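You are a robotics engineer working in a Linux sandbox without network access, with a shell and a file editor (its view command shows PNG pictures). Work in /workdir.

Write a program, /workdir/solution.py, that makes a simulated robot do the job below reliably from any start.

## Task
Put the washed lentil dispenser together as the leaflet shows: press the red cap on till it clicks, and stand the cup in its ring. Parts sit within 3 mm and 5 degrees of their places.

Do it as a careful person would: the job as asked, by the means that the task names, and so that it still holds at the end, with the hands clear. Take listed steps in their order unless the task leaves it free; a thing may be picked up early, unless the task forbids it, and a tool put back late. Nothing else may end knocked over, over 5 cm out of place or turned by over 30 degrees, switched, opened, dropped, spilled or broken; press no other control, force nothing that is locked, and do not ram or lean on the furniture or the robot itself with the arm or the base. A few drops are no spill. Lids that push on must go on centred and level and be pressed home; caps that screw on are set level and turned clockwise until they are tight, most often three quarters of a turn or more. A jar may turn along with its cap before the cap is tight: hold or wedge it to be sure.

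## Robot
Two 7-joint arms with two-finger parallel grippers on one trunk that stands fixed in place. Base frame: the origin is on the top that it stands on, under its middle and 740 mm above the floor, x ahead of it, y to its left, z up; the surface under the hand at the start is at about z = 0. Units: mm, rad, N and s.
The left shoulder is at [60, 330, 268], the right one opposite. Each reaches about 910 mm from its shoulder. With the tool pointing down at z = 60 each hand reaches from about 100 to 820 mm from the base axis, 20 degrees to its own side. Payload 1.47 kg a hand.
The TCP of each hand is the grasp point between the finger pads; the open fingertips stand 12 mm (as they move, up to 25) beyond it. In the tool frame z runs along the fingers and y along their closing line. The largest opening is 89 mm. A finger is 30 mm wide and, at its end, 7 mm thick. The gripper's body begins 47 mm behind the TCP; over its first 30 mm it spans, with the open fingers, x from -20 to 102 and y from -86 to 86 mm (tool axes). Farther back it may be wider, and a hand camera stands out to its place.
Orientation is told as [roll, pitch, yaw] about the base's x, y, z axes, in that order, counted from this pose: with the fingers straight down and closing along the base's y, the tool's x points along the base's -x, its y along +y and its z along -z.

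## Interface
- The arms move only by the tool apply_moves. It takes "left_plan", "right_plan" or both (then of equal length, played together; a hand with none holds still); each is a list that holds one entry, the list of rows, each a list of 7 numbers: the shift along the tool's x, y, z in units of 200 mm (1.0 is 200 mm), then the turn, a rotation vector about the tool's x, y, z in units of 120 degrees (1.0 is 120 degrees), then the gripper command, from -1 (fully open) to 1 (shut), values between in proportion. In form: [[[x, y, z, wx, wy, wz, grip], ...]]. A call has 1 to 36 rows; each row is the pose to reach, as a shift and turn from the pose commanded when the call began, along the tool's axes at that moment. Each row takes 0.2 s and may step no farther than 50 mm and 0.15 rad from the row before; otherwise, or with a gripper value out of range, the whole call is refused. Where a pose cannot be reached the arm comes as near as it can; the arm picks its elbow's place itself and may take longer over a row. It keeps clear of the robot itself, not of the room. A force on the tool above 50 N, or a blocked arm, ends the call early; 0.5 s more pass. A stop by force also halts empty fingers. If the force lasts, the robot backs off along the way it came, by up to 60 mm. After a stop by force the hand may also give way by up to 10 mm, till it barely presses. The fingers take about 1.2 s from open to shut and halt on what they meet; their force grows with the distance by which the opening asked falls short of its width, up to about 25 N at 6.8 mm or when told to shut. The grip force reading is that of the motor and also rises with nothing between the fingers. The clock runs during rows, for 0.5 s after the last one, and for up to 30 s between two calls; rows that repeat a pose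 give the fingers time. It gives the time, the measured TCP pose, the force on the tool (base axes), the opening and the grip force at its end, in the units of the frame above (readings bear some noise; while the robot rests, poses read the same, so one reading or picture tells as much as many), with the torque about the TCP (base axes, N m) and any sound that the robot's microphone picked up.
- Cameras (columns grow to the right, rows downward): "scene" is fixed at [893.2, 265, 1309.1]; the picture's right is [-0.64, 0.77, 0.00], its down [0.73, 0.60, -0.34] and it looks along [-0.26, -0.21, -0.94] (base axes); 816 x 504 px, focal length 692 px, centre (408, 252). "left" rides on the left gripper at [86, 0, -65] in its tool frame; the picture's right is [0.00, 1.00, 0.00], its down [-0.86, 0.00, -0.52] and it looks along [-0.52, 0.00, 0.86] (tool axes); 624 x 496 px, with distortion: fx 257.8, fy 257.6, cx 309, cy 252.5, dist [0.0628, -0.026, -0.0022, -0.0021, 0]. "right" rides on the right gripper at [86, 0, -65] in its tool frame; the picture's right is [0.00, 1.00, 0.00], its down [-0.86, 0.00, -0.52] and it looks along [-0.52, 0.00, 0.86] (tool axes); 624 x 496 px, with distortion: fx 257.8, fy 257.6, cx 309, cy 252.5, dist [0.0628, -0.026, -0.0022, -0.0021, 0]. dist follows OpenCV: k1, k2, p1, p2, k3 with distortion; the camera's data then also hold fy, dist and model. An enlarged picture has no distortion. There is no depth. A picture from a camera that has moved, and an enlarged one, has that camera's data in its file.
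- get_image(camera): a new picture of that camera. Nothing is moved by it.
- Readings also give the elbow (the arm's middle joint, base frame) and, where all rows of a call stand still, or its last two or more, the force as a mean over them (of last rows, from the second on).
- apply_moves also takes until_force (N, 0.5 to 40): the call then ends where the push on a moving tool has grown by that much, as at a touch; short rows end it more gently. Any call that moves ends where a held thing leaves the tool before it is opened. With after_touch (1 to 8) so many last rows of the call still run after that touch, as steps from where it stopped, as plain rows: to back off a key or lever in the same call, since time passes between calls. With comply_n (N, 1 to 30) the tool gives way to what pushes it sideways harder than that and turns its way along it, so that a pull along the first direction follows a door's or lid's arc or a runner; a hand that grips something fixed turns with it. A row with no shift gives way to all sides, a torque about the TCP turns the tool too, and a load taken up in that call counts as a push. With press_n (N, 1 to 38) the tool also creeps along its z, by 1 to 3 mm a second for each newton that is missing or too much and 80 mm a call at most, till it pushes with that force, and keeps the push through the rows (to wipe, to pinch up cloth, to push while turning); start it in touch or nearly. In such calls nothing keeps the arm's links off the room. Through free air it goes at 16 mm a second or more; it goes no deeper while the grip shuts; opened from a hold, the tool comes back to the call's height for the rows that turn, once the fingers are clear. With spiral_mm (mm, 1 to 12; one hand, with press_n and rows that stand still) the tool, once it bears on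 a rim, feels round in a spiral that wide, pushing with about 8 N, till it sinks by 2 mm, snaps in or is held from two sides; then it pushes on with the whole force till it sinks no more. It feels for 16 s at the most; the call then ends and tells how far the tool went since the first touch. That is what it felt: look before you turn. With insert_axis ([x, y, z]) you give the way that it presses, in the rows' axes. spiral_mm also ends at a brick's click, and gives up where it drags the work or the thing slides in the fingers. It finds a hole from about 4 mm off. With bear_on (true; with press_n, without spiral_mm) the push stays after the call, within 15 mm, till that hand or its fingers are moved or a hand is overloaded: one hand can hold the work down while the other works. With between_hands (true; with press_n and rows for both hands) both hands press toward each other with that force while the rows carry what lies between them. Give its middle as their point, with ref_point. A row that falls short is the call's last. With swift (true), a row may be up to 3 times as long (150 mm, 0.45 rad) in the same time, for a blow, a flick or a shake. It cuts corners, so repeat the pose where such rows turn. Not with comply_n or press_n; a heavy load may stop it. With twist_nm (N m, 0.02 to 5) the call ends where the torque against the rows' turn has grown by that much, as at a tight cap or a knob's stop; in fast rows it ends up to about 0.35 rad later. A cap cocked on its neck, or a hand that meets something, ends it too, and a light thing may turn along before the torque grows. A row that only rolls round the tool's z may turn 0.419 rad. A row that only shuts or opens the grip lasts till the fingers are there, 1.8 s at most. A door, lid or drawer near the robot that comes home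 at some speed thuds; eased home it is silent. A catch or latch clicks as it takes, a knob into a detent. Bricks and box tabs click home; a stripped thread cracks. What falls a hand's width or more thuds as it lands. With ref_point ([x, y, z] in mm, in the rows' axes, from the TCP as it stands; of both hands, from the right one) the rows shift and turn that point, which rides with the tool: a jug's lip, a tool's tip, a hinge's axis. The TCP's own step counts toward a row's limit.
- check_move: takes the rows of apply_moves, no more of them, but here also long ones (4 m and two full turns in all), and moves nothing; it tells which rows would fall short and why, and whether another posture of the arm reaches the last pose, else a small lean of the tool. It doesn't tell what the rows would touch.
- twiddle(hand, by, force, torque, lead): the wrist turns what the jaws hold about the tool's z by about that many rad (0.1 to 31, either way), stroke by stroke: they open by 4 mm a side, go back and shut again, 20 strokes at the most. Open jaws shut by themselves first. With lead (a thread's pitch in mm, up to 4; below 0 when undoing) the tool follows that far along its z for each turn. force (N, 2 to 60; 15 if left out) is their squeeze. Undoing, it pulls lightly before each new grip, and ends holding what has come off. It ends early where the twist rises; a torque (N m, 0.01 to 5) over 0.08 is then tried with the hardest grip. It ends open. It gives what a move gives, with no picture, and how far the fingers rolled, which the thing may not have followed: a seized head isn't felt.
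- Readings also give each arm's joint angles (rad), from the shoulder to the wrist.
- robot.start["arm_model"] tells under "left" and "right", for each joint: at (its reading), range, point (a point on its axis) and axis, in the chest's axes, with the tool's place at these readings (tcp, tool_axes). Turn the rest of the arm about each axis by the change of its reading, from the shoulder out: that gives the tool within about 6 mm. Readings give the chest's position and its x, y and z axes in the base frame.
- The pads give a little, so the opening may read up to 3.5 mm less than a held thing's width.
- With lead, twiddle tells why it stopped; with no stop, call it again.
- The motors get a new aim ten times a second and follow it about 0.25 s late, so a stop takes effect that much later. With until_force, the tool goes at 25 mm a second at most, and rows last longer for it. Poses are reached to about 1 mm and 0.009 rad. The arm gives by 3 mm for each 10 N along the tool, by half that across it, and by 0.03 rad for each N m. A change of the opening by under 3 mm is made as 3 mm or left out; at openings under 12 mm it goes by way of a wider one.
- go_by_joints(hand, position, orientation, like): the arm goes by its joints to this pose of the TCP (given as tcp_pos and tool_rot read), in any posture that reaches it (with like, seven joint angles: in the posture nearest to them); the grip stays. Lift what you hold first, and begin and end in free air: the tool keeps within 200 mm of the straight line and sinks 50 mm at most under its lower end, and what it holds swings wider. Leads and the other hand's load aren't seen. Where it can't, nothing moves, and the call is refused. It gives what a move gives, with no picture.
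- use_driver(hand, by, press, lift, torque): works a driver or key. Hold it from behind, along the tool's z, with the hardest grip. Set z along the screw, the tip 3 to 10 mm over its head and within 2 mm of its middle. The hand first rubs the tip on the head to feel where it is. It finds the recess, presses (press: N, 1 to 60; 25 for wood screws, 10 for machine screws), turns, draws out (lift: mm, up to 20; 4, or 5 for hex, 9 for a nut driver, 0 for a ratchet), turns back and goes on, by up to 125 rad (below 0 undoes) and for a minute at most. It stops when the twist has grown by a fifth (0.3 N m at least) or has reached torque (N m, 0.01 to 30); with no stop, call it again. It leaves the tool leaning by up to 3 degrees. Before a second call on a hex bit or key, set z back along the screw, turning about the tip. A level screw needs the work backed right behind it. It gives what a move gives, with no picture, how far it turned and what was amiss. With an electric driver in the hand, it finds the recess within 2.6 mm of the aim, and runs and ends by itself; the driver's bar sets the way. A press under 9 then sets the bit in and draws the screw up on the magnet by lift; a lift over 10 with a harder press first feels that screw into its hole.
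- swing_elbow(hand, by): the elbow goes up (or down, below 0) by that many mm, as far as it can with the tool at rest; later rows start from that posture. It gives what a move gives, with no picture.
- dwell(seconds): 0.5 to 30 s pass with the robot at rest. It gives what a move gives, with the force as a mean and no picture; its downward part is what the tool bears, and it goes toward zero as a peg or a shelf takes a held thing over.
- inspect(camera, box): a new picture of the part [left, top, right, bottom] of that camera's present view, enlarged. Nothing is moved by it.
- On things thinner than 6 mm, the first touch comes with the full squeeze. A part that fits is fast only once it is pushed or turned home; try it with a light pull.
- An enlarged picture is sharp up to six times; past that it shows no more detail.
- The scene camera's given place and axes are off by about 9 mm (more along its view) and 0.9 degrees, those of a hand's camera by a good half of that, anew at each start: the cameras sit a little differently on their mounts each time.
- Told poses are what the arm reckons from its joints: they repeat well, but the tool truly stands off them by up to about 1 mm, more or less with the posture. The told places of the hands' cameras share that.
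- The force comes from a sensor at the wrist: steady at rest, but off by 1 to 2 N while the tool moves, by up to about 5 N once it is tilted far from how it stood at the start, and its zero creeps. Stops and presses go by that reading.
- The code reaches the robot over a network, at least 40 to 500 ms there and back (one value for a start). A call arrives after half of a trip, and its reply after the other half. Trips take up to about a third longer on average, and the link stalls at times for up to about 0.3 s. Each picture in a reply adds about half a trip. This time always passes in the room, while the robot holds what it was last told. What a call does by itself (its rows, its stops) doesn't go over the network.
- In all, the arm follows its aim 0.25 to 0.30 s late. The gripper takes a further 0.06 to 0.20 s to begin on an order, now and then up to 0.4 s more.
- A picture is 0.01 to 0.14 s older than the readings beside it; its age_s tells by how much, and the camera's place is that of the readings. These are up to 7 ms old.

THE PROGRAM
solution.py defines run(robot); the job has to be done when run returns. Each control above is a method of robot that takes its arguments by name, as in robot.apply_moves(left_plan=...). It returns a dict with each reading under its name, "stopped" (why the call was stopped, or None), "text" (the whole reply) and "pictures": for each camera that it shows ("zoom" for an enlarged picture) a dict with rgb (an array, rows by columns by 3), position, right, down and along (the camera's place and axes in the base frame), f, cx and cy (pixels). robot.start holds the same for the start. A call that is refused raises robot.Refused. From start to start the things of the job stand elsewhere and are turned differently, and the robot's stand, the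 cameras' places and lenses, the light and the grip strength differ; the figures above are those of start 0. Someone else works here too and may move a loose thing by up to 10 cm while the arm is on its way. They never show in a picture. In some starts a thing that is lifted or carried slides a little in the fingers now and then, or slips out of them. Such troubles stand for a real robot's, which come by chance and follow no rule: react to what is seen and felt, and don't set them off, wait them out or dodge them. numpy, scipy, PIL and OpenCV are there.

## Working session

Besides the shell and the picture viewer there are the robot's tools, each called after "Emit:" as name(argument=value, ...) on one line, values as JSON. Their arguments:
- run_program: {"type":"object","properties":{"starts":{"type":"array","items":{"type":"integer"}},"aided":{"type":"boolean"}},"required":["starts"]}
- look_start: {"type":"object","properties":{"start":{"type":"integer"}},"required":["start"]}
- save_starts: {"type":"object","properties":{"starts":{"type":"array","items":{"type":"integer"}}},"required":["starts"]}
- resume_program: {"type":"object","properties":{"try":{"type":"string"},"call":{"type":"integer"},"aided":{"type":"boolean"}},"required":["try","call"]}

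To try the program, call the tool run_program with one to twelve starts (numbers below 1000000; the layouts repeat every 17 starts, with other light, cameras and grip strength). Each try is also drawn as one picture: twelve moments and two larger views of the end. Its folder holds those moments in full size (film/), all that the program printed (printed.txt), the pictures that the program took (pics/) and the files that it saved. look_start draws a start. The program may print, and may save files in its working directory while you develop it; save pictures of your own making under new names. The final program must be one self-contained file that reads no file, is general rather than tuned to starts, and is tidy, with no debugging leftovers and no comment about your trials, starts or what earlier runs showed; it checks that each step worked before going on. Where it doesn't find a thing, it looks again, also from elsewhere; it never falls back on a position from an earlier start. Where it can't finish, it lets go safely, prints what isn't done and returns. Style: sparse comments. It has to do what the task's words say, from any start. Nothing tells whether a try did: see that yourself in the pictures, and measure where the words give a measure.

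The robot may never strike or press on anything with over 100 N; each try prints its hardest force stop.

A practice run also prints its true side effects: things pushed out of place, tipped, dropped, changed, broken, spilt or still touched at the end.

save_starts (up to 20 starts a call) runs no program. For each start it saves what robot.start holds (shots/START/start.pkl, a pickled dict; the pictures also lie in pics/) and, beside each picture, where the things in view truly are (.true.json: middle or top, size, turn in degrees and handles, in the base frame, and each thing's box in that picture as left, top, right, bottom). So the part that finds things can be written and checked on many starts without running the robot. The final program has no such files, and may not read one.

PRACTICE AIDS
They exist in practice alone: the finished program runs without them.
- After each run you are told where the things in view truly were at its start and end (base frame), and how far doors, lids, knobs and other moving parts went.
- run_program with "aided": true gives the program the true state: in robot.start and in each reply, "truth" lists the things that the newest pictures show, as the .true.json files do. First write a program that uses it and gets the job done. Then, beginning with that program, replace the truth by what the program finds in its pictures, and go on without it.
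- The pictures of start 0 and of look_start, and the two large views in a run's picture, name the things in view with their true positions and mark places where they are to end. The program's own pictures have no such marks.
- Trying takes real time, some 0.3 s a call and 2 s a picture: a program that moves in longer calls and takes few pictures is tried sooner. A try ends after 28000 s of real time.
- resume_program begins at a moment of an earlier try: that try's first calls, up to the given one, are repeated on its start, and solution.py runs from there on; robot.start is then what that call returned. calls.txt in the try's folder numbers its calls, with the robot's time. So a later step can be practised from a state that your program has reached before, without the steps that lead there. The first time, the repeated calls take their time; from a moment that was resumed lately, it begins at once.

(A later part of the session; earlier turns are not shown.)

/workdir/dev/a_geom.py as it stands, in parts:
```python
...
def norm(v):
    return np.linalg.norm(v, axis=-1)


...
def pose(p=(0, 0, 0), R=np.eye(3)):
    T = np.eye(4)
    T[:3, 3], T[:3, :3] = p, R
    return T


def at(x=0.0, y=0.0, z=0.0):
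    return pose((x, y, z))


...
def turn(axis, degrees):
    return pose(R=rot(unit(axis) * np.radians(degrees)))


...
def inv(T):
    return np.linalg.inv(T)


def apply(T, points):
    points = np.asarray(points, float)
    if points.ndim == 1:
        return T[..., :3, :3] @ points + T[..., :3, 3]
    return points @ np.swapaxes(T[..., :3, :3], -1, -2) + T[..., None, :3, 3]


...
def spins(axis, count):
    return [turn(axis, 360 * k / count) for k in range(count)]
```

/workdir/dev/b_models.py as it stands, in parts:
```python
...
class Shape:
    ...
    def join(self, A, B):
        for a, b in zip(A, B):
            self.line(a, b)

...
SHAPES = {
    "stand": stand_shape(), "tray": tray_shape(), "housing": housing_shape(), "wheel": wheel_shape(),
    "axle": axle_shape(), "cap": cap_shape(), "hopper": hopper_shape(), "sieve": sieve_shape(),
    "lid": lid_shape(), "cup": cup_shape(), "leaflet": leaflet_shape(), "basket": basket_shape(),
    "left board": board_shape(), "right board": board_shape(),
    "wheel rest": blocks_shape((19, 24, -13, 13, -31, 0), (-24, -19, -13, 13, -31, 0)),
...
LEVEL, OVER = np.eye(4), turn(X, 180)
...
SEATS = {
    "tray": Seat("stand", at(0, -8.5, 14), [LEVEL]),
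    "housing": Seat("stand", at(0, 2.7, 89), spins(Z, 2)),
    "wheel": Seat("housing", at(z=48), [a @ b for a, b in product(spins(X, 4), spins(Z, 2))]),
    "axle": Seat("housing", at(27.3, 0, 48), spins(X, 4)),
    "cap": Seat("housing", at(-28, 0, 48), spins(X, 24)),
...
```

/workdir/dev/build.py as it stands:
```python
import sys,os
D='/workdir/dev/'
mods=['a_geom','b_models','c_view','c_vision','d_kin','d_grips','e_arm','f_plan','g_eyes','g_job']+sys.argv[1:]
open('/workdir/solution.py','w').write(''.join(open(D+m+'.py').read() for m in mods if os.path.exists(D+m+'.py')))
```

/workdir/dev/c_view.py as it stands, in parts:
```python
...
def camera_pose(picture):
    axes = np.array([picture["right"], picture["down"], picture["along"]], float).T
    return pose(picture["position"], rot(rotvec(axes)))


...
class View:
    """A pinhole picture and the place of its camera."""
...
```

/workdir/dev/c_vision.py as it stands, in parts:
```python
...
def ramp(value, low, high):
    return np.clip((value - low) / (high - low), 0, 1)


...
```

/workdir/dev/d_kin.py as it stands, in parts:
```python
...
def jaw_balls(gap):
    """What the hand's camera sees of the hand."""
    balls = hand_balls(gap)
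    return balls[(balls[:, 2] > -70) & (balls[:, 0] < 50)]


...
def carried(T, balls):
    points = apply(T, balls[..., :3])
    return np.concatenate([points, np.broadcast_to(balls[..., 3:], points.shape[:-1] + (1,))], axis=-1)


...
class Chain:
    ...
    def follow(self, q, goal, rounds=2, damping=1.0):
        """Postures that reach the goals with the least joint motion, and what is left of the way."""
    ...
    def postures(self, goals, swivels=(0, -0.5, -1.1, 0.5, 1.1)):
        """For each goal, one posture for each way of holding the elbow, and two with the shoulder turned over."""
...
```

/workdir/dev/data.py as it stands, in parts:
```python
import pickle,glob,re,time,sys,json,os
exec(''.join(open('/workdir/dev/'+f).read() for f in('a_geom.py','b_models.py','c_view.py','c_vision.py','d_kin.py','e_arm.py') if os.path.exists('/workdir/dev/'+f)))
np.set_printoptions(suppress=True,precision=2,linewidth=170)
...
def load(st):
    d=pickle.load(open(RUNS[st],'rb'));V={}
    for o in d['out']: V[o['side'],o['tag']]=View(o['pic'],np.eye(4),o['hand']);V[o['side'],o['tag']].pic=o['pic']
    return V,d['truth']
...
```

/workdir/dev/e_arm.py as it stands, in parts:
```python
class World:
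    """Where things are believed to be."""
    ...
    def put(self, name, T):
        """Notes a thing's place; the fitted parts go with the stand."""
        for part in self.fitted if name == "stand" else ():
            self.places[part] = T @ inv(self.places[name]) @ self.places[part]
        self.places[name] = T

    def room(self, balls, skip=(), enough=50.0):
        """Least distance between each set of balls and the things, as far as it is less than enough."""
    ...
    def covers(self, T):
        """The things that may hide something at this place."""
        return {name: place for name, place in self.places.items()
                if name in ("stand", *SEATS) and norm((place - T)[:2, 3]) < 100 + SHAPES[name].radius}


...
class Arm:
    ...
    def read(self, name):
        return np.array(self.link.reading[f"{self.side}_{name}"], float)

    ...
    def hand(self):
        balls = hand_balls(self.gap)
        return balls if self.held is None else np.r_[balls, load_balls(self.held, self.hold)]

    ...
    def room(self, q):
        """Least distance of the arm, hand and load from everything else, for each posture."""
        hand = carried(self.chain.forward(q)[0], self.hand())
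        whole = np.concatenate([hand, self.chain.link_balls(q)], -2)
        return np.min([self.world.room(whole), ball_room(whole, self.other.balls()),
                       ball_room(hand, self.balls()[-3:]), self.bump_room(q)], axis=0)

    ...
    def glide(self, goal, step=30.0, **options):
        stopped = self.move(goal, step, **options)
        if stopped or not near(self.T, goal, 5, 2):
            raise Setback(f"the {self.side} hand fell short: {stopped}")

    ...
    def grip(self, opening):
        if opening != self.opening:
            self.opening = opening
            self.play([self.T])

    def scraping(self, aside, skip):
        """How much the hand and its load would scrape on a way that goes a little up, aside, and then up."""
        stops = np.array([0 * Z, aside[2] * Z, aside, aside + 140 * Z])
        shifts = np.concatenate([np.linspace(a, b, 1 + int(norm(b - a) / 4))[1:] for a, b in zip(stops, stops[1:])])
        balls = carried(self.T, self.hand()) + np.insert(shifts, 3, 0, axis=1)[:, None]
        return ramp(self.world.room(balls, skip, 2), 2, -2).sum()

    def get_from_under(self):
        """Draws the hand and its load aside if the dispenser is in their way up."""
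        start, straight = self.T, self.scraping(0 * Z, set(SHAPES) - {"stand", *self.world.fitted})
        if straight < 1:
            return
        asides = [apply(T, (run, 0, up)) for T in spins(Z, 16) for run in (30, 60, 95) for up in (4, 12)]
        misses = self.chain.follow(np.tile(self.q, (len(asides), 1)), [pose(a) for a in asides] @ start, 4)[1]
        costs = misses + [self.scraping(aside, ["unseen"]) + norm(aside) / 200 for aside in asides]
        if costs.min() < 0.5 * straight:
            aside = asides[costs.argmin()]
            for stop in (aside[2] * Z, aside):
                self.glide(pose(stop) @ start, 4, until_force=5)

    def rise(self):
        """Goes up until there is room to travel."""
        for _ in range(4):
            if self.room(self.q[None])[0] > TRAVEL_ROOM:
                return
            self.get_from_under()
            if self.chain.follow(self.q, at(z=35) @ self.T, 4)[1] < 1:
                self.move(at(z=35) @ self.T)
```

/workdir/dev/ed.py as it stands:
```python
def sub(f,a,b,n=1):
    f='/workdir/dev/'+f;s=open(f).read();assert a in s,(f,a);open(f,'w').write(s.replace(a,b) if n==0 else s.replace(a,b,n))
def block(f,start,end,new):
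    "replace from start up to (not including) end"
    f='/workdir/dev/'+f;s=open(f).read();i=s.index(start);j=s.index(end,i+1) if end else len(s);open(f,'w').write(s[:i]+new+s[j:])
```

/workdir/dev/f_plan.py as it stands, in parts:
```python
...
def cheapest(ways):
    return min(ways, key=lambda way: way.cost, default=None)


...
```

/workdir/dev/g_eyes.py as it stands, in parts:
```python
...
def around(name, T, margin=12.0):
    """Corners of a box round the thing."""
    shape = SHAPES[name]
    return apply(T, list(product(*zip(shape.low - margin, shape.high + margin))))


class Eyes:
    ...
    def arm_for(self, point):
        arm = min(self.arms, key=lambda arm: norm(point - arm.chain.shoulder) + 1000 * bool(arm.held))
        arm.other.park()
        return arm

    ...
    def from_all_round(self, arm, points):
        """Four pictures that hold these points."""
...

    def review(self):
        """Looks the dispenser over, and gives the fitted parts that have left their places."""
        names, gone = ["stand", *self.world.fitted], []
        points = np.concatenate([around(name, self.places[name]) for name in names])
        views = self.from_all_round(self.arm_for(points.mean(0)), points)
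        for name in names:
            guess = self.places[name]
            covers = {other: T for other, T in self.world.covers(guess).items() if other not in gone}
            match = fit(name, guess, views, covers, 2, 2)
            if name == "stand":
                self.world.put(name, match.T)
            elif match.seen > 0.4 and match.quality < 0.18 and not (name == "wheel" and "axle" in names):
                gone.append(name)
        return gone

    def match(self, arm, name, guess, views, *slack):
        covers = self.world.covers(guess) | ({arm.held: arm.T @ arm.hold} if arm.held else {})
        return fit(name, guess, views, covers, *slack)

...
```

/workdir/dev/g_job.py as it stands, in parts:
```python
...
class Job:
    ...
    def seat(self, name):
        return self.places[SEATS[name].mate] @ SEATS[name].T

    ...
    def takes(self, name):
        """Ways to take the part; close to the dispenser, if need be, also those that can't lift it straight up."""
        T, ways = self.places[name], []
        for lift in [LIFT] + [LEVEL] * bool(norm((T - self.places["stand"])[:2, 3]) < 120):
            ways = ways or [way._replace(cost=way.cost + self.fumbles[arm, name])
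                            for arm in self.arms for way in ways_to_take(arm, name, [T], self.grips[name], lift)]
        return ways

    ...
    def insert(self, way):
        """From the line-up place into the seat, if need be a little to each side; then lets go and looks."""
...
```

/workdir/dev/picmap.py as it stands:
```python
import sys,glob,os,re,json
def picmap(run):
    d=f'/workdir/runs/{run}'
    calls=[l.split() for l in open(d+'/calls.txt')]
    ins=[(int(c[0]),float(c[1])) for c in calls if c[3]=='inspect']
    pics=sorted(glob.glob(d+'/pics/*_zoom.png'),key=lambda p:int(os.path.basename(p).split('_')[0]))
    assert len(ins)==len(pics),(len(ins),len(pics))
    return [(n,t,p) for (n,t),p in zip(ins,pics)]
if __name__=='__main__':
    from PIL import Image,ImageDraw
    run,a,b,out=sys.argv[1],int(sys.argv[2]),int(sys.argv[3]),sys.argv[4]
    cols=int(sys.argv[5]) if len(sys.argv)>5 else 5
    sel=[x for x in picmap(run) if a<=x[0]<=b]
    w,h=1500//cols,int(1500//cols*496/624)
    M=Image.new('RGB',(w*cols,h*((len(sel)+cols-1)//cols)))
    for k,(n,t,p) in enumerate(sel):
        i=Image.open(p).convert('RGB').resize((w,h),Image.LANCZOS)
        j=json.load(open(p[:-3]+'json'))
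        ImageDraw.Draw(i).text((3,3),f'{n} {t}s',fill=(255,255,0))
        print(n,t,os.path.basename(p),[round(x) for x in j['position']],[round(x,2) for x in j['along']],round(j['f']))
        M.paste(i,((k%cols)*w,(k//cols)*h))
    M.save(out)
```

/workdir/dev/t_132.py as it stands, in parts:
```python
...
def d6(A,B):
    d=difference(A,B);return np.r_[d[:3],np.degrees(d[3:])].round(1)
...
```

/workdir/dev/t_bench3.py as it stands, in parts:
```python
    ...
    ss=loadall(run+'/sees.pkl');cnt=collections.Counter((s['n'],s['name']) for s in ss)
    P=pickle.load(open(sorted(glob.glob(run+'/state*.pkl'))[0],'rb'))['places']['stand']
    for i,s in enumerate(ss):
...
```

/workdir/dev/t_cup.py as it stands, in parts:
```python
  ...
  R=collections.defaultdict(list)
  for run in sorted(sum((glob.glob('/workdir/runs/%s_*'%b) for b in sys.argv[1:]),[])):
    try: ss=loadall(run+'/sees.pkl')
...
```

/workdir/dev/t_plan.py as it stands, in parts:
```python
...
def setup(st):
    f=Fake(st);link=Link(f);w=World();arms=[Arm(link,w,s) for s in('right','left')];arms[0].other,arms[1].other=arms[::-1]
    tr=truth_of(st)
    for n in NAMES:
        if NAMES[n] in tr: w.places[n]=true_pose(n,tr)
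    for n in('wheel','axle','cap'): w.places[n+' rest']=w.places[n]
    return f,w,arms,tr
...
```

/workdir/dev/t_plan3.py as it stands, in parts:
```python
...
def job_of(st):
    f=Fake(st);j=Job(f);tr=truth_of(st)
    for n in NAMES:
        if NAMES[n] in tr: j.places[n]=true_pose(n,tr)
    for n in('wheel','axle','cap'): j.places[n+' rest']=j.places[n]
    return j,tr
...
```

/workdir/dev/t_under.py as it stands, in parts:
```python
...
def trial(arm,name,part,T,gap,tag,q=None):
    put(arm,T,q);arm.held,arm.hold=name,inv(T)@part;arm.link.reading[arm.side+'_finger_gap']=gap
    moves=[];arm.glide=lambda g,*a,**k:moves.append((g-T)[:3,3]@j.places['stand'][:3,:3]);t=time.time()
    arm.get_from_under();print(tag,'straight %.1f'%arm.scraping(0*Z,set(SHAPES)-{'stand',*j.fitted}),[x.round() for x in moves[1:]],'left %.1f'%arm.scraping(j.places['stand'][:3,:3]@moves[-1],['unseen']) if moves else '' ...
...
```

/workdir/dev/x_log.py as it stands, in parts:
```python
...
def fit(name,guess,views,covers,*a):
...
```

```bash
cd /workdir/dev; python build.py; W=170 ./lg 053_start132 113 200 | grep -v "move right 1 {}"; cat > t_review.py <<'E'
from t_cup import *
from picmap import picmap
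import multiprocessing as mp
mount=setup(0)[2][0].mount
def do(run):
    try:
        st=sorted(glob.glob(run+'/state*.pkl'))[-1];d=pickle.load(open(st,'rb'))
        if len(d['fitted'])<9: return None
        pics=sorted(glob.glob(run+'/pics/*_zoom.png'),key=lambda p:int(p.split('/')[-1].split('_')[0]))[-4:]
    except Exception: return None
    w=World();w.places.update(d['places']);best_=None
    for cor in d['cor']:
        vs=[]
        for p in pics:
            j=json.load(open(p[:-3]+'json'));j['rgb']=np.array(Image.open(p).convert('RGB'));vs.append(View(j,cor,carried(camera_pose(j)@inv(mount),jaw_balls(30))))
        m=fit('stand',w.places['stand'],vs,w.covers(w.places['stand']),2,2)
        if best_ is None or m.quality>best_[0].quality: best_=m,vs
    m,vs=best_;w.fitted=d['fitted'];w.put('stand',m.T);out={}
    for n in d['fitted']:
        g=w.places[n];m=fit(n,g,vs,w.covers(g),2,2);out[n]=(m.quality,m.seen,norm((m.T-g)[:3,3]))
    g=w.places['tray'];cov=w.covers(g)
    out['alt']=max((fit('tray',g@at(y=-k),vs,cov,2,2).quality,k) for k in range(8,110,6))+(0,)
    return run,out
if __name__=='__main__':
    runs=sorted(sum((glob.glob('/workdir/runs/%s_*'%b) for b in ('044','048','050','051','053')),[]))
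    with mp.Pool(2) as p: R=[r for r in p.map(do,runs,1) if r]
    for r,o in R: print(r[-12:],' '.join('%s %.2f/%.1f/%.0f'%(n[:3],*v) for n,v in o.items()))
E
export OMP_NUM_THREADS=1 OPENBLAS_NUM_THREADS=1; python t_review.py
```

```text
113   move right 6 {'until_force': 4} -> 413.5,115.5,74.3 F -0.8,0.9,0.7 gap 4.8 
113 lower cup True [ 0.6 -0.4 -1.3]
128 see stand  q 0.41 seen 0.58 v2 d 0.3,-0.3,-0.1|0,0,0 
128 see stand  q 0.41 seen 0.57 v2 d 0.4,-0.3,-0.1|0,0,0 
128 see stand  q 0.40 seen 0.59 v2 d -0.1,0,-0.4|-0.1,0,0 
128 see cup  q 0.66 seen 0.78 v2 d -0.4,0.9,-3.1|-0.2,0.1,0.2 
128 see cup  q 0.39 seen 0.89 v2 d -0.6,0.3,0|0,0,1.4 
128 centre cup 1.9,-1.7,0|0,0,-1.4
134 see cup  q 0.75 seen 0.70 v1 d -0.4,-0.6,-3.9|0.3,-0.2,-1.2 
137 see cup  q 0.69 seen 0.71 v1 d 0.1,-0.4,0.2|-0.1,0,-0.1 
137 see cup  q 0.69 seen 1.43 v2 d -0.1,0.1,0.4|-0.1,0,-0.1 
140 see cup  q 0.71 seen 0.49 v1 d -0.2,0.2,0.2|0,0.2,-0.1 
140 see cup  q 0.68 seen 1.92 v3 d -0.1,0.3,0.2|0,0.1,0 
144   move left 12 {'until_force': 6} -> 411.3,117.6,74.1 F 0.6,-0.5,0.2 gap 22.8 
146 see cup  q 0.71 seen 0.45 v1 d -0.2,0.2,-0.2|0.2,0.3,-0.1 
146 see cup  q 0.67 seen 2.37 v4 d 0,-0.2,-0.1|0,0,0 
147   move left 1 {} -> 411.4,117.7,74.1 F 0.8,-0.3,0.2 gap 4.8 
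149   move left 1 {'until_force': 7} -> 414.8,117.1,77.3 F 0.6,-0.3,-0.2 gap 4.8 
152   move left 2 {'until_force': 4} -> 415.6,117.3,73.5 F 0.7,0.1,1.6 gap 4.8 
152 lower cup True [-0.8  0.1  0.1]
154   move left 1 {} -> 415.4,117.2,73.5 F 0.7,-0.6,0.2 gap 22.8 
164 see stand  q 0.45 seen 0.60 v2 d -1.2,-0.7,0.2|0,0,-0.1 
164 see stand  q 0.45 seen 0.60 v2 d -1.2,-0.7,0.2|0,0,-0.2 
164 see stand  q 0.50 seen 0.62 v2 d -0.1,0.4,0.7|-0.1,0.1,0 
164 see cup  q 0.67 seen 1.03 v2 d -1.2,-0.4,-3|0.4,0.1,-1.1 
164 see cup  q 0.37 seen 1.14 v2 d -0.1,0.2,0|0,0,1 
164 STATE ['tray', 'housing', 'wheel', 'axle', 'cap', 'hopper', 'sieve', 'lid', 'cup'] ('cup',)
164 confirm cup -0.6,0.1,0|0,0,1 axis -0.6,0.1
164 STATE ['tray', 'housing', 'wheel', 'axle', 'cap', 'hopper', 'sieve', 'lid', 'cup'] ('cup',)
164 confirm cup -0.6,0.1,0|0,0,1 axis -0.6,0.1
179 PRINT The dispenser is put together.
179 END
/044_start59 tra 0.31/1.0/1 hou 0.44/1.1/3 whe 0.13/0.2/2 axl 0.42/0.5/0 cap 0.42/1.6/2 hop 0.37/0.9/3 sie 0.42/0.3/2 lid 0.44/2.1/2 cup 0.48/0.4/2 alt 0.27/8.0/0
/044_start64 tra 0.40/1.0/2 hou 0.54/1.1/1 whe 0.22/0.2/4 axl 0.40/1.0/2 cap 0.37/0.9/1 hop 0.41/0.9/1 sie 0.33/1.1/6 lid 0.45/2.1/2 cup 0.41/0.5/1 alt 0.33/8.0/0
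/044_start66 tra 0.28/0.9/3 hou 0.48/1.1/2 whe 0.15/0.3/2 axl 0.29/0.3/1 cap 0.31/1.6/0 hop 0.37/0.9/2 sie 0.33/0.5/4 lid 0.37/2.1/2 cup 0.41/0.6/1 alt 0.21/8.0/0
/044_start67 tra 0.30/1.0/2 hou 0.49/1.1/2 whe 0.17/0.2/1 axl 0.40/0.9/1 cap 0.41/0.9/0 hop 0.44/0.9/2 sie 0.30/0.5/5 lid 0.41/2.1/2 cup 0.41/0.5/2 alt 0.27/8.0/0
/044_start68 tra 0.37/1.0/0 hou 0.57/1.2/1 whe 0.07/0.2/3 axl 0.41/0.6/3 cap 0.59/1.4/2 hop 0.38/0.9/1 sie 0.66/0.3/4 lid 0.49/2.2/2 cup 0.57/0.5/1 alt 0.29/8.0/0
/044_start70 tra 0.33/0.9/3 hou 0.59/1.1/1 whe 0.09/0.3/3 axl 0.33/0.4/1 cap 0.37/1.4/0 hop 0.42/0.8/1 sie 0.57/0.1/4 lid 0.47/2.2/1 cup 0.45/0.6/1 alt 0.25/8.0/0
/044_start74 tra 0.37/0.8/1 hou 0.55/1.1/1 whe 0.14/0.3/2 axl 0.42/0.7/3 cap 0.37/0.9/1 hop 0.46/0.8/3 sie 0.69/0.2/3 lid 0.48/2.1/1 cup 0.47/0.3/2 alt 0.35/8.0/0
048_start104 tra 0.28/0.9/2 hou 0.54/1.1/1 whe 0.13/0.2/4 axl 0.32/0.4/1 cap 0.34/1.2/1 hop 0.36/0.8/1 sie 0.36/0.2/3 lid 0.42/2.1/1 cup 0.42/0.6/2 alt 0.25/8.0/0
/048_start69 tra 0.46/1.0/1 hou 0.57/1.0/1 whe 0.12/0.4/2 axl 0.44/0.5/2 cap 0.38/1.3/1 hop 0.51/1.0/2 sie 0.59/0.3/3 lid 0.53/2.2/0 cup 0.65/0.6/0 alt 0.42/8.0/0
/048_start71 tra 0.40/0.8/2 hou 0.49/0.9/1 whe 0.10/0.2/1 axl 0.38/0.7/2 cap 0.62/0.9/4 hop 0.47/0.9/1 sie 0.39/0.8/5 lid 0.41/2.1/3 cup 0.49/0.4/1 alt 0.35/8.0/0
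/048_start72 tra 0.41/0.7/2 hou 0.51/1.1/1 whe 0.11/0.2/3 axl 0.38/0.4/1 cap 0.35/1.8/1 hop 0.42/0.8/1 sie 0.53/0.3/4 lid 0.49/2.1/2 cup 0.54/0.6/0 alt 0.35/8.0/0
/048_start79 tra 0.37/0.7/0 hou 0.59/0.9/1 whe 0.17/0.3/3 axl 0.44/0.7/2 cap 0.38/0.9/2 hop 0.50/0.8/2 sie 0.90/0.1/2 lid 0.51/2.1/0 cup 0.47/0.4/1 alt 0.30/8.0/0
/048_start80 tra 0.38/0.9/2 hou 0.66/1.1/1 whe 0.23/0.2/5 axl 0.35/0.4/1 cap 0.48/1.6/2 hop 0.49/0.8/1 sie 0.42/0.7/4 lid 0.46/2.2/1 cup 0.54/0.6/1 alt 0.43/8.0/0
/048_start87 tra 0.34/1.0/3 hou 0.50/1.1/2 whe 0.28/0.4/2 axl 0.28/0.5/1 cap 0.39/1.4/2 hop 0.39/0.9/2 sie 0.28/1.2/7 lid 0.43/2.1/2 cup 0.39/0.6/1 alt 0.27/8.0/0
/048_start91 tra 0.34/0.8/1 hou 0.50/1.2/1 whe 0.27/0.3/5 axl 0.41/0.6/2 cap 0.37/1.0/1 hop 0.40/1.0/1 sie 0.40/0.8/6 lid 0.46/2.2/2 cup 0.32/0.4/0 alt 0.25/8.0/0
/048_start96 tra 0.29/0.7/1 hou 0.51/1.1/1 whe 0.22/0.3/4 axl 0.35/0.7/2 cap 0.33/0.9/1 hop 0.44/0.8/2 sie 0.60/0.2/4 lid 0.43/2.1/0 cup 0.40/0.4/2 alt 0.24/8.0/0
050_start102 tra 0.28/0.8/1 hou 0.46/1.1/3 whe 0.35/0.1/5 axl 0.33/0.5/2 cap 0.43/1.4/2 hop 0.30/1.0/2 sie 0.34/0.6/6 lid 0.38/2.1/3 cup 0.38/0.5/2 alt 0.26/8.0/0
050_start112 tra 0.25/1.0/2 hou 0.39/1.0/2 whe 0.28/0.1/3 axl 0.34/0.4/2 cap 0.33/1.9/1 hop 0.37/0.9/1 sie 0.28/0.5/4 lid 0.42/2.0/1 cup 0.54/0.4/2 alt 0.20/8.0/0
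050_start113 tra 0.29/0.8/1 hou 0.51/0.9/0 whe 0.12/0.3/3 axl 0.43/0.6/1 cap 0.30/1.0/1 hop 0.39/0.8/2 sie 0.26/0.9/5 lid 0.46/2.2/1 cup 0.45/0.4/2 alt 0.24/8.0/0
050_start114 tra 0.36/0.8/2 hou 0.63/1.1/1 whe 0.29/0.3/5 axl 0.32/0.4/1 cap 0.41/1.6/1 hop 0.45/0.8/2 sie 0.42/0.2/1 lid 0.46/2.1/1 cup 0.45/0.6/0 alt 0.32/8.0/0
050_start115 tra 0.39/1.0/1 hou 0.52/1.1/1 whe 0.20/0.2/3 axl 0.47/0.9/1 cap 0.44/0.9/1 hop 0.46/1.0/1 sie 0.59/0.3/5 lid 0.52/2.1/1 cup 0.50/0.5/1 alt 0.35/8.0/0
050_start116 tra 0.40/0.8/1 hou 0.51/1.2/1 whe 0.11/0.3/2 axl 0.49/0.5/1 cap 0.54/1.5/1 hop 0.44/0.9/2 sie 0.89/0.1/3 lid 0.51/2.2/1 cup 0.59/0.5/1 alt 0.33/8.0/0
050_start117 tra 0.42/1.0/2 hou 0.48/0.9/0 whe 0.14/0.4/3 axl 0.46/0.3/1 cap 0.34/1.6/0 hop 0.39/0.9/1 sie 0.61/0.3/1 lid 0.39/2.1/1 cup 0.62/0.6/1 alt 0.32/8.0/0
050_start118 tra 0.42/0.8/1 hou 0.57/1.0/2 whe 0.07/0.1/2 axl 0.50/1.0/1 cap 0.42/0.9/1 hop 0.52/0.9/2 sie 0.44/1.2/7 lid 0.57/2.1/2 cup 0.50/0.5/1 alt 0.38/8.0/0
051_start119 tra 0.36/0.9/1 hou 0.52/1.2/1 whe 0.08/0.3/2 axl 0.45/0.5/1 cap 0.52/1.6/1 hop 0.42/0.9/2 sie 0.84/0.2/1 lid 0.52/2.1/1 cup 0.55/0.5/0 alt 0.24/8.0/0
051_start120 tra 0.32/1.0/2 hou 0.45/0.9/1 whe 0.25/0.2/6 axl 0.35/0.5/2 cap 0.33/1.3/1 hop 0.45/0.8/2 sie 0.67/0.2/3 lid 0.43/2.1/1 cup 0.43/0.6/4 alt 0.22/8.0/0
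051_start121 tra 0.33/0.9/1 hou 0.57/0.9/0 whe 0.20/0.3/3 axl 0.37/0.4/1 cap 0.48/1.5/1 hop 0.45/0.8/3 sie 0.65/0.3/4 lid 0.47/2.1/1 cup 0.47/0.6/0 alt 0.21/8.0/0
051_start122 tra 0.37/0.7/2 hou 0.49/1.1/1 whe 0.07/0.2/1 axl 0.46/0.7/2 cap 0.69/0.7/1 hop 0.43/0.8/2 sie 0.55/0.3/3 lid 0.51/2.0/1 cup 0.59/0.4/1 alt 0.33/8.0/0
051_start123 tra 0.43/0.8/2 hou 0.51/0.9/1 whe 0.32/0.2/5 axl 0.41/0.4/1 cap 0.37/1.8/3 hop 0.38/0.8/2 sie 0.40/0.6/3 lid 0.44/2.1/2 cup 0.66/0.5/2 alt 0.38/8.0/0
051_start124 tra 0.40/1.0/4 hou 0.45/1.0/2 whe 0.20/0.3/1 axl 0.39/0.7/1 cap 0.52/1.4/0 hop 0.41/0.9/2 sie 0.52/0.1/1 lid 0.46/2.0/1 cup 0.76/0.4/1 alt 0.39/8.0/0
051_start125 tra 0.31/0.8/2 hou 0.58/1.1/1 whe 0.08/0.3/2 axl 0.39/0.7/1 cap 0.35/0.8/1 hop 0.45/0.8/2 sie 0.62/0.2/2 lid 0.47/2.0/1 cup 0.41/0.3/1 alt 0.29/8.0/0
051_start126 tra 0.36/0.8/5 hou 0.54/1.1/2 whe 0.11/0.3/3 axl 0.36/0.7/2 cap 0.35/0.8/0 hop 0.44/0.9/1 sie 0.46/0.3/4 lid 0.48/2.1/1 cup 0.44/0.4/2 alt 0.33/8.0/0
051_start127 tra 0.41/0.9/2 hou 0.58/1.1/2 whe 0.09/0.2/2 axl 0.50/0.5/1 cap 0.53/1.7/1 hop 0.45/0.9/1 sie 0.86/0.2/2 lid 0.51/2.1/1 cup 0.60/0.5/0 alt 0.35/8.0/0
053_start132 tra 0.25/0.7/5 hou 0.50/0.9/1 whe 0.23/0.2/3 axl 0.52/0.9/2 cap 0.40/0.9/2 hop 0.45/0.9/2 sie 0.66/0.4/5 lid 0.54/2.1/2 cup 0.60/0.5/3 alt 0.52/80.0/0
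```

```bash
cd /workdir/dev; cat > _e.py <<'E'
from ed import *
block('e_arm.py','    def scraping(','    def rise(','''    def scraping(self, aside, skip):
        """How many points of the hand and its load would touch on a way that goes a little up, aside, and then up."""
        stops = np.array([0 * Z, aside[2] * Z, aside, aside + 140 * Z])
        shifts = np.concatenate([np.linspace(a, b, 1 + int(norm(b - a) / 3))[1:] for a, b in zip(stops, stops[1:])])
        balls = carried(self.T, self.hand())[:, None] + np.insert(shifts, 3, 0, axis=1)
        return ramp(self.world.room(balls, skip, 2), 2, -1).sum()

    def get_from_under(self):
        """Draws the hand and its load aside if the dispenser is in their way up."""
        start, straight = self.T, self.scraping(0 * Z, set(SHAPES) - {"stand", *self.world.fitted})
        if straight < 1:
            return
        asides = [apply(T, (run, 0, up)) for T in spins(Z, 16) for run in (35, 65, 100) for up in (4, 8, 12)]
        misses = self.chain.follow(np.tile(self.q, (len(asides), 1)), [pose(a) for a in asides] @ start, 4)[1]
        costs = misses + [self.scraping(aside, ["unseen"]) + norm(aside) / 200 for aside in asides]
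        if costs.min() < 0.5 * straight:
            aside = asides[costs.argmin()]
            for stop in (aside[2] * Z, aside):
                self.glide(pose(stop) @ start, 4, until_force=5)

''')
block('g_eyes.py','    def review(','    def match(','''    def review(self):
        """Looks the dispenser over, and gives the fitted parts that have left their places."""
        points = np.concatenate([around(name, self.places[name]) for name in ("stand", *self.world.fitted)])
        views, gone = self.from_all_round(self.arm_for(points.mean(0)), points), []
        self.world.put("stand", fit("stand", self.places["stand"], views, self.world.covers(self.places["stand"]), 2, 2).T)
        for name in self.world.fitted:
            guess = self.places[name]
            covers = {other: T for other, T in self.world.covers(guess).items() if other not in gone}
            match, *slid_out = (fit(name, guess @ at(y=-out), views, covers, 2, 2)
                                for out in range(0, 110 if name == "tray" else 1, 7))
            least = max([0.18] + [0.7 * rival.quality for rival in slid_out])
            hidden = match.seen < 0.4 or (name == "wheel" and "axle" in self.world.fitted)
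            if (match.quality < least and not hidden) or (name == "cup" and "tray" in gone):
                gone.append(name)
        return gone

''')
sub('g_eyes.py','''        points = np.concatenate([around(name, self.places[name]) for name in ("stand", *self.world.fitted)])
        views, gone = self.from_all_round(self.arm_for(points.mean(0)), points), []
        self.world.put("stand", fit("stand", self.places["stand"], views, self.world.covers(self.places["stand"]), 2, 2).T)
''','''        stand, gone = self.places["stand"], []
        points = np.concatenate([around(name, self.places[name]) for name in ("stand", *self.world.fitted)])
        views = self.from_all_round(self.arm_for(points.mean(0)), points)
        self.world.put("stand", fit("stand", stand, views, self.world.covers(stand), 2, 2).T)
''')
E
python _e.py; python build.py; cat > t_under2.py <<'E'
exec(open('t_under.py').read().split("for st in (13,0,5,9)")[0])
g=j.seat('cup')@at(2,-21,13)@turn(X,35);mm=fit('cup',g,vs,j.world.covers(stand),3,3)
rng=np.random.default_rng(0)
for k in range(6):
    N=pose(rng.normal(0,1,3)*(k>0));trial(j.arms[1],'cup',N@mm.T,N@vs[-1].tool,4,'132')
for k in range(8):
    T=j.seat('cup')@at(*rng.uniform((-14,-22,2),(14,10,6)))@turn(Z,rng.normal(0,25))@turn(rng.normal(size=3)*(1,1,0),rng.uniform(0,20))
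    T=at(z=16-apply(T,SHAPES['cup'].corners)[:,2].min())@T
    j.places['cup']=T;w=cheapest(j.takes('cup'));j.places.pop('cup')
    if w: trial(w.arm,'cup',w.part,w.tools[2],w.grip.width,'%s'%(d6(LEVEL,inv(j.seat('cup'))@T)),w.postures[2])
j,tr=job_of(13)
for y in (0,-30,-50,-70):
    j.places['tray']=j.seat('tray')@at(y=y);w=cheapest(j.takes('tray'));j.places.pop('tray');trial(w.arm,'tray',w.part,w.tools[2],31,'tray %d'%y,w.postures[2])
for n in list(SEATS)[:-1]:
  for k in range(3*(n!='tray')):
    j.places[n]=pose(rng.normal(0,1,3)*(1,1,.3))@j.seat(n)@at(z=0);w=cheapest(j.takes(n));j.places.pop(n)
    if w: trial(w.arm,n,w.part,w.tools[2],w.grip.width,n,w.postures[2])
  j.places[n]=j.seat(n);j.fitted.append(n)
E
python t_under2.py
```

```text
0.7503980905472581 [  1.  -20.3  13.9   3.7 -54.4 165. ]
132 straight 44.5 [array([-65.,  -3.,   4.])] left 14.3 2.6s
refits 0
132 straight 26.2 [array([-100.,   -5.,    8.])] left 0.3 3.0s
132 straight 26.8 [array([-100.,   -5.,    8.])] left 0.2 2.7s
132 straight 25.8 [array([-65.,  -3.,   8.])] left 0.9 3.0s
132 straight 26.4 [array([-100.,   -5.,    8.])] left 0.3 2.9s
132 straight 25.7 [array([-100.,   -5.,   12.])] left 1.1 2.8s
132 straight 26.5 [array([-100.,   -5.,    8.])] left 0.6 2.9s
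[-5.6 -8.5  1.1 -7.7  1.5 34.1] straight 49.5 [array([-100.,   -5.,   12.])] left 0.0 2.9s
[ 13.9   9.4   4.  -14.   -3.6   5.5] straight 74.2 [array([-100.,   -5.,    8.])] left 4.2 2.9s
[  0.7 -12.1   0.5   3.2   5.6  -3.2] straight 42.2 [array([-100.,   -5.,   12.])] left 0.0 2.6s
[  2.6 -11.2   4.9  10.8  12.7  -7.8] straight 38.7 [array([-100.,   -5.,    8.])] left 2.0 2.9s
[  8.  -14.3   4.6 -15.8   2.5  16.3] straight 47.2 [array([-90., -43.,  12.])] left 0.0 3.1s
[ -7.5 -20.3   3.5  11.7  -6.9 -29.1] straight 32.8 [array([-59., -28.,  12.])] left 0.5 2.9s
[ -8.4   8.1   5.9  10.5  16.8 -54.6] straight 48.2 [array([ 94., -33.,   8.])] left 1.9 2.8s
[ -0.   -8.4   2.   -3.2   9.6 -32.9] straight 45.6 [array([-100.,   -5.,   12.])] left 0.0 2.6s
tray 0 straight 20.3 [array([-91., -42.,  12.])] left 1.9 2.9s
tray -30 straight 9.2 [array([ 27., -59.,   8.])] left 0.5 2.7s
tray -50 straight 7.3 [array([ 15., -32.,   8.])] left 0.5 2.6s
tray -70 straight 10.1 [array([ 26., -24.,   8.])] left 0.5 2.5s
housing straight 2.7 []  1.5s
housing straight 2.1 []  2.1s
housing straight 2.6 []  2.3s
wheel straight 2.9 []  2.0s
wheel straight 2.8 []  1.7s
wheel straight 2.8 []  1.9s
axle straight 13.8 []  2.3s
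axle straight 24.3 []  2.0s
axle straight 21.3 []  2.2s
cap straight 9.1 []  2.3s
cap straight 11.8 []  1.8s
cap straight 6.1 []  1.5s
hopper straight 0.4 []  0.0s
hopper straight 0.2 []  0.0s
hopper straight 0.0 []  0.0s
sieve straight 3.2 []  1.4s
sieve straight 2.4 []  1.4s
sieve straight 1.2 []  1.5s
lid straight 1.7 []  1.4s
lid straight 2.1 []  1.8s
lid straight 1.4 []  1.4s
```

```bash
cd /workdir/dev && ls; cat build.py; wc -l /workdir/solution.py; ls /workdir; cat chk.py
```

```text
_dev_solution.bak
_e.py
a_geom.py
b_models.py
build.py
c_view.py
c_vision.py
cal.pkl
chk.py
d_grips.py
d_kin.py
data.py
e_arm.py
ed.py
f_plan.py
fake.py
final_v1.txt
final_v2.txt
g_eyes.py
g_job.py
keep048
lg
log.txt
matches.pkl
mont.py
old_g_job.txt
picmap.py
resume.pkl
sees.pkl
t_132.py
t_132b.py
t_along.py
t_b2.py
t_b3.py
t_b4.py
t_bench.py
t_bench2.py
t_bench3.py
t_bench4.py
t_bench5.py
t_bulge.py
t_cal.py
t_cal0.py
t_case.py
t_clear.py
t_clear2.py
t_clear3.py
t_cup.py
t_cup2.py
t_cup3.py
t_dims.py
t_end.py
t_find.py
t_fit1.py
t_grid.py
t_grip.py
t_hop.py
t_kin.py
t_kin2.py
t_lat.py
t_leaf.py
t_lid102.py
t_mem.py
t_par.py
t_plan.py
t_plan2.py
t_plan3.py
t_plan4.py
t_res.py
t_review.py
t_route.py
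t_sh.py
t_shape.py
t_slide.py
t_slide2.py
t_slide3.py
t_spots.py
t_st2.py
t_st3.py
t_stat.py
t_tray.py
t_under.py
t_under2.py
t_unused.py
t_upset.py
t_v.py
t_view.py
t_vis.py
t_x.py
t_yaw.py
x_base.py
x_collect.py
x_exp.py
x_log.py
x_probe.py
import sys,os
D='/workdir/dev/'
mods=['a_geom','b_models','c_view','c_vision','d_kin','d_grips','e_arm','f_plan','g_eyes','g_job']+sys.argv[1:]
open('/workdir/solution.py','w').write(''.join(open(D+m+'.py').read() for m in mods if os.path.exists(D+m+'.py')))
2148 /workdir/solution.py
__pycache__
dev
log.txt
matches.pkl
pics
runs
sees.pkl
shots
solution.py
start0
view
"""usage: chk.py < lines 'start sx sy syaw | name x y z yaw | ...'"""
import sys,numpy as np
SEAT={'tray':((0,-8.6,25),360),'housing':((0,2.7,129),180),'wheel':((0,2.7,137),90),'axle':((5.1,2.7,136.5),90),'hopper':((0,2.7,205),180),'sieve':((0,2.7,244),180),'lid':((0,2.7,263),90),'cup':((0,-22,43),360),'cap':((-37,2.7,136.5),0)}
for line in sys.stdin:
    if not line.strip(): continue
    head,*parts=line.split('|');st,sx,sy,syaw=map(float,head.split());a=np.radians(syaw)
    R=np.array([[np.cos(a),np.sin(a),0],[-np.sin(a),np.cos(a),0],[0,0,1]]);out=[];worst=0
    for n,p in zip(SEAT,parts):
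        if not p.strip(): out.append(n+' -');continue
        x,y,z,yaw=map(float,p.split());c,per=SEAT[n]
        d=np.linalg.norm(R@(x-sx,y-sy,z)-c);t=(yaw-syaw+per/2)%per-per/2 if per else 0;worst=max(worst,d)
        out.append('%s %.1f/%d'%(n,d,abs(t)))
    print(int(st),'worst %.1f'%worst,' '.join(out))
```

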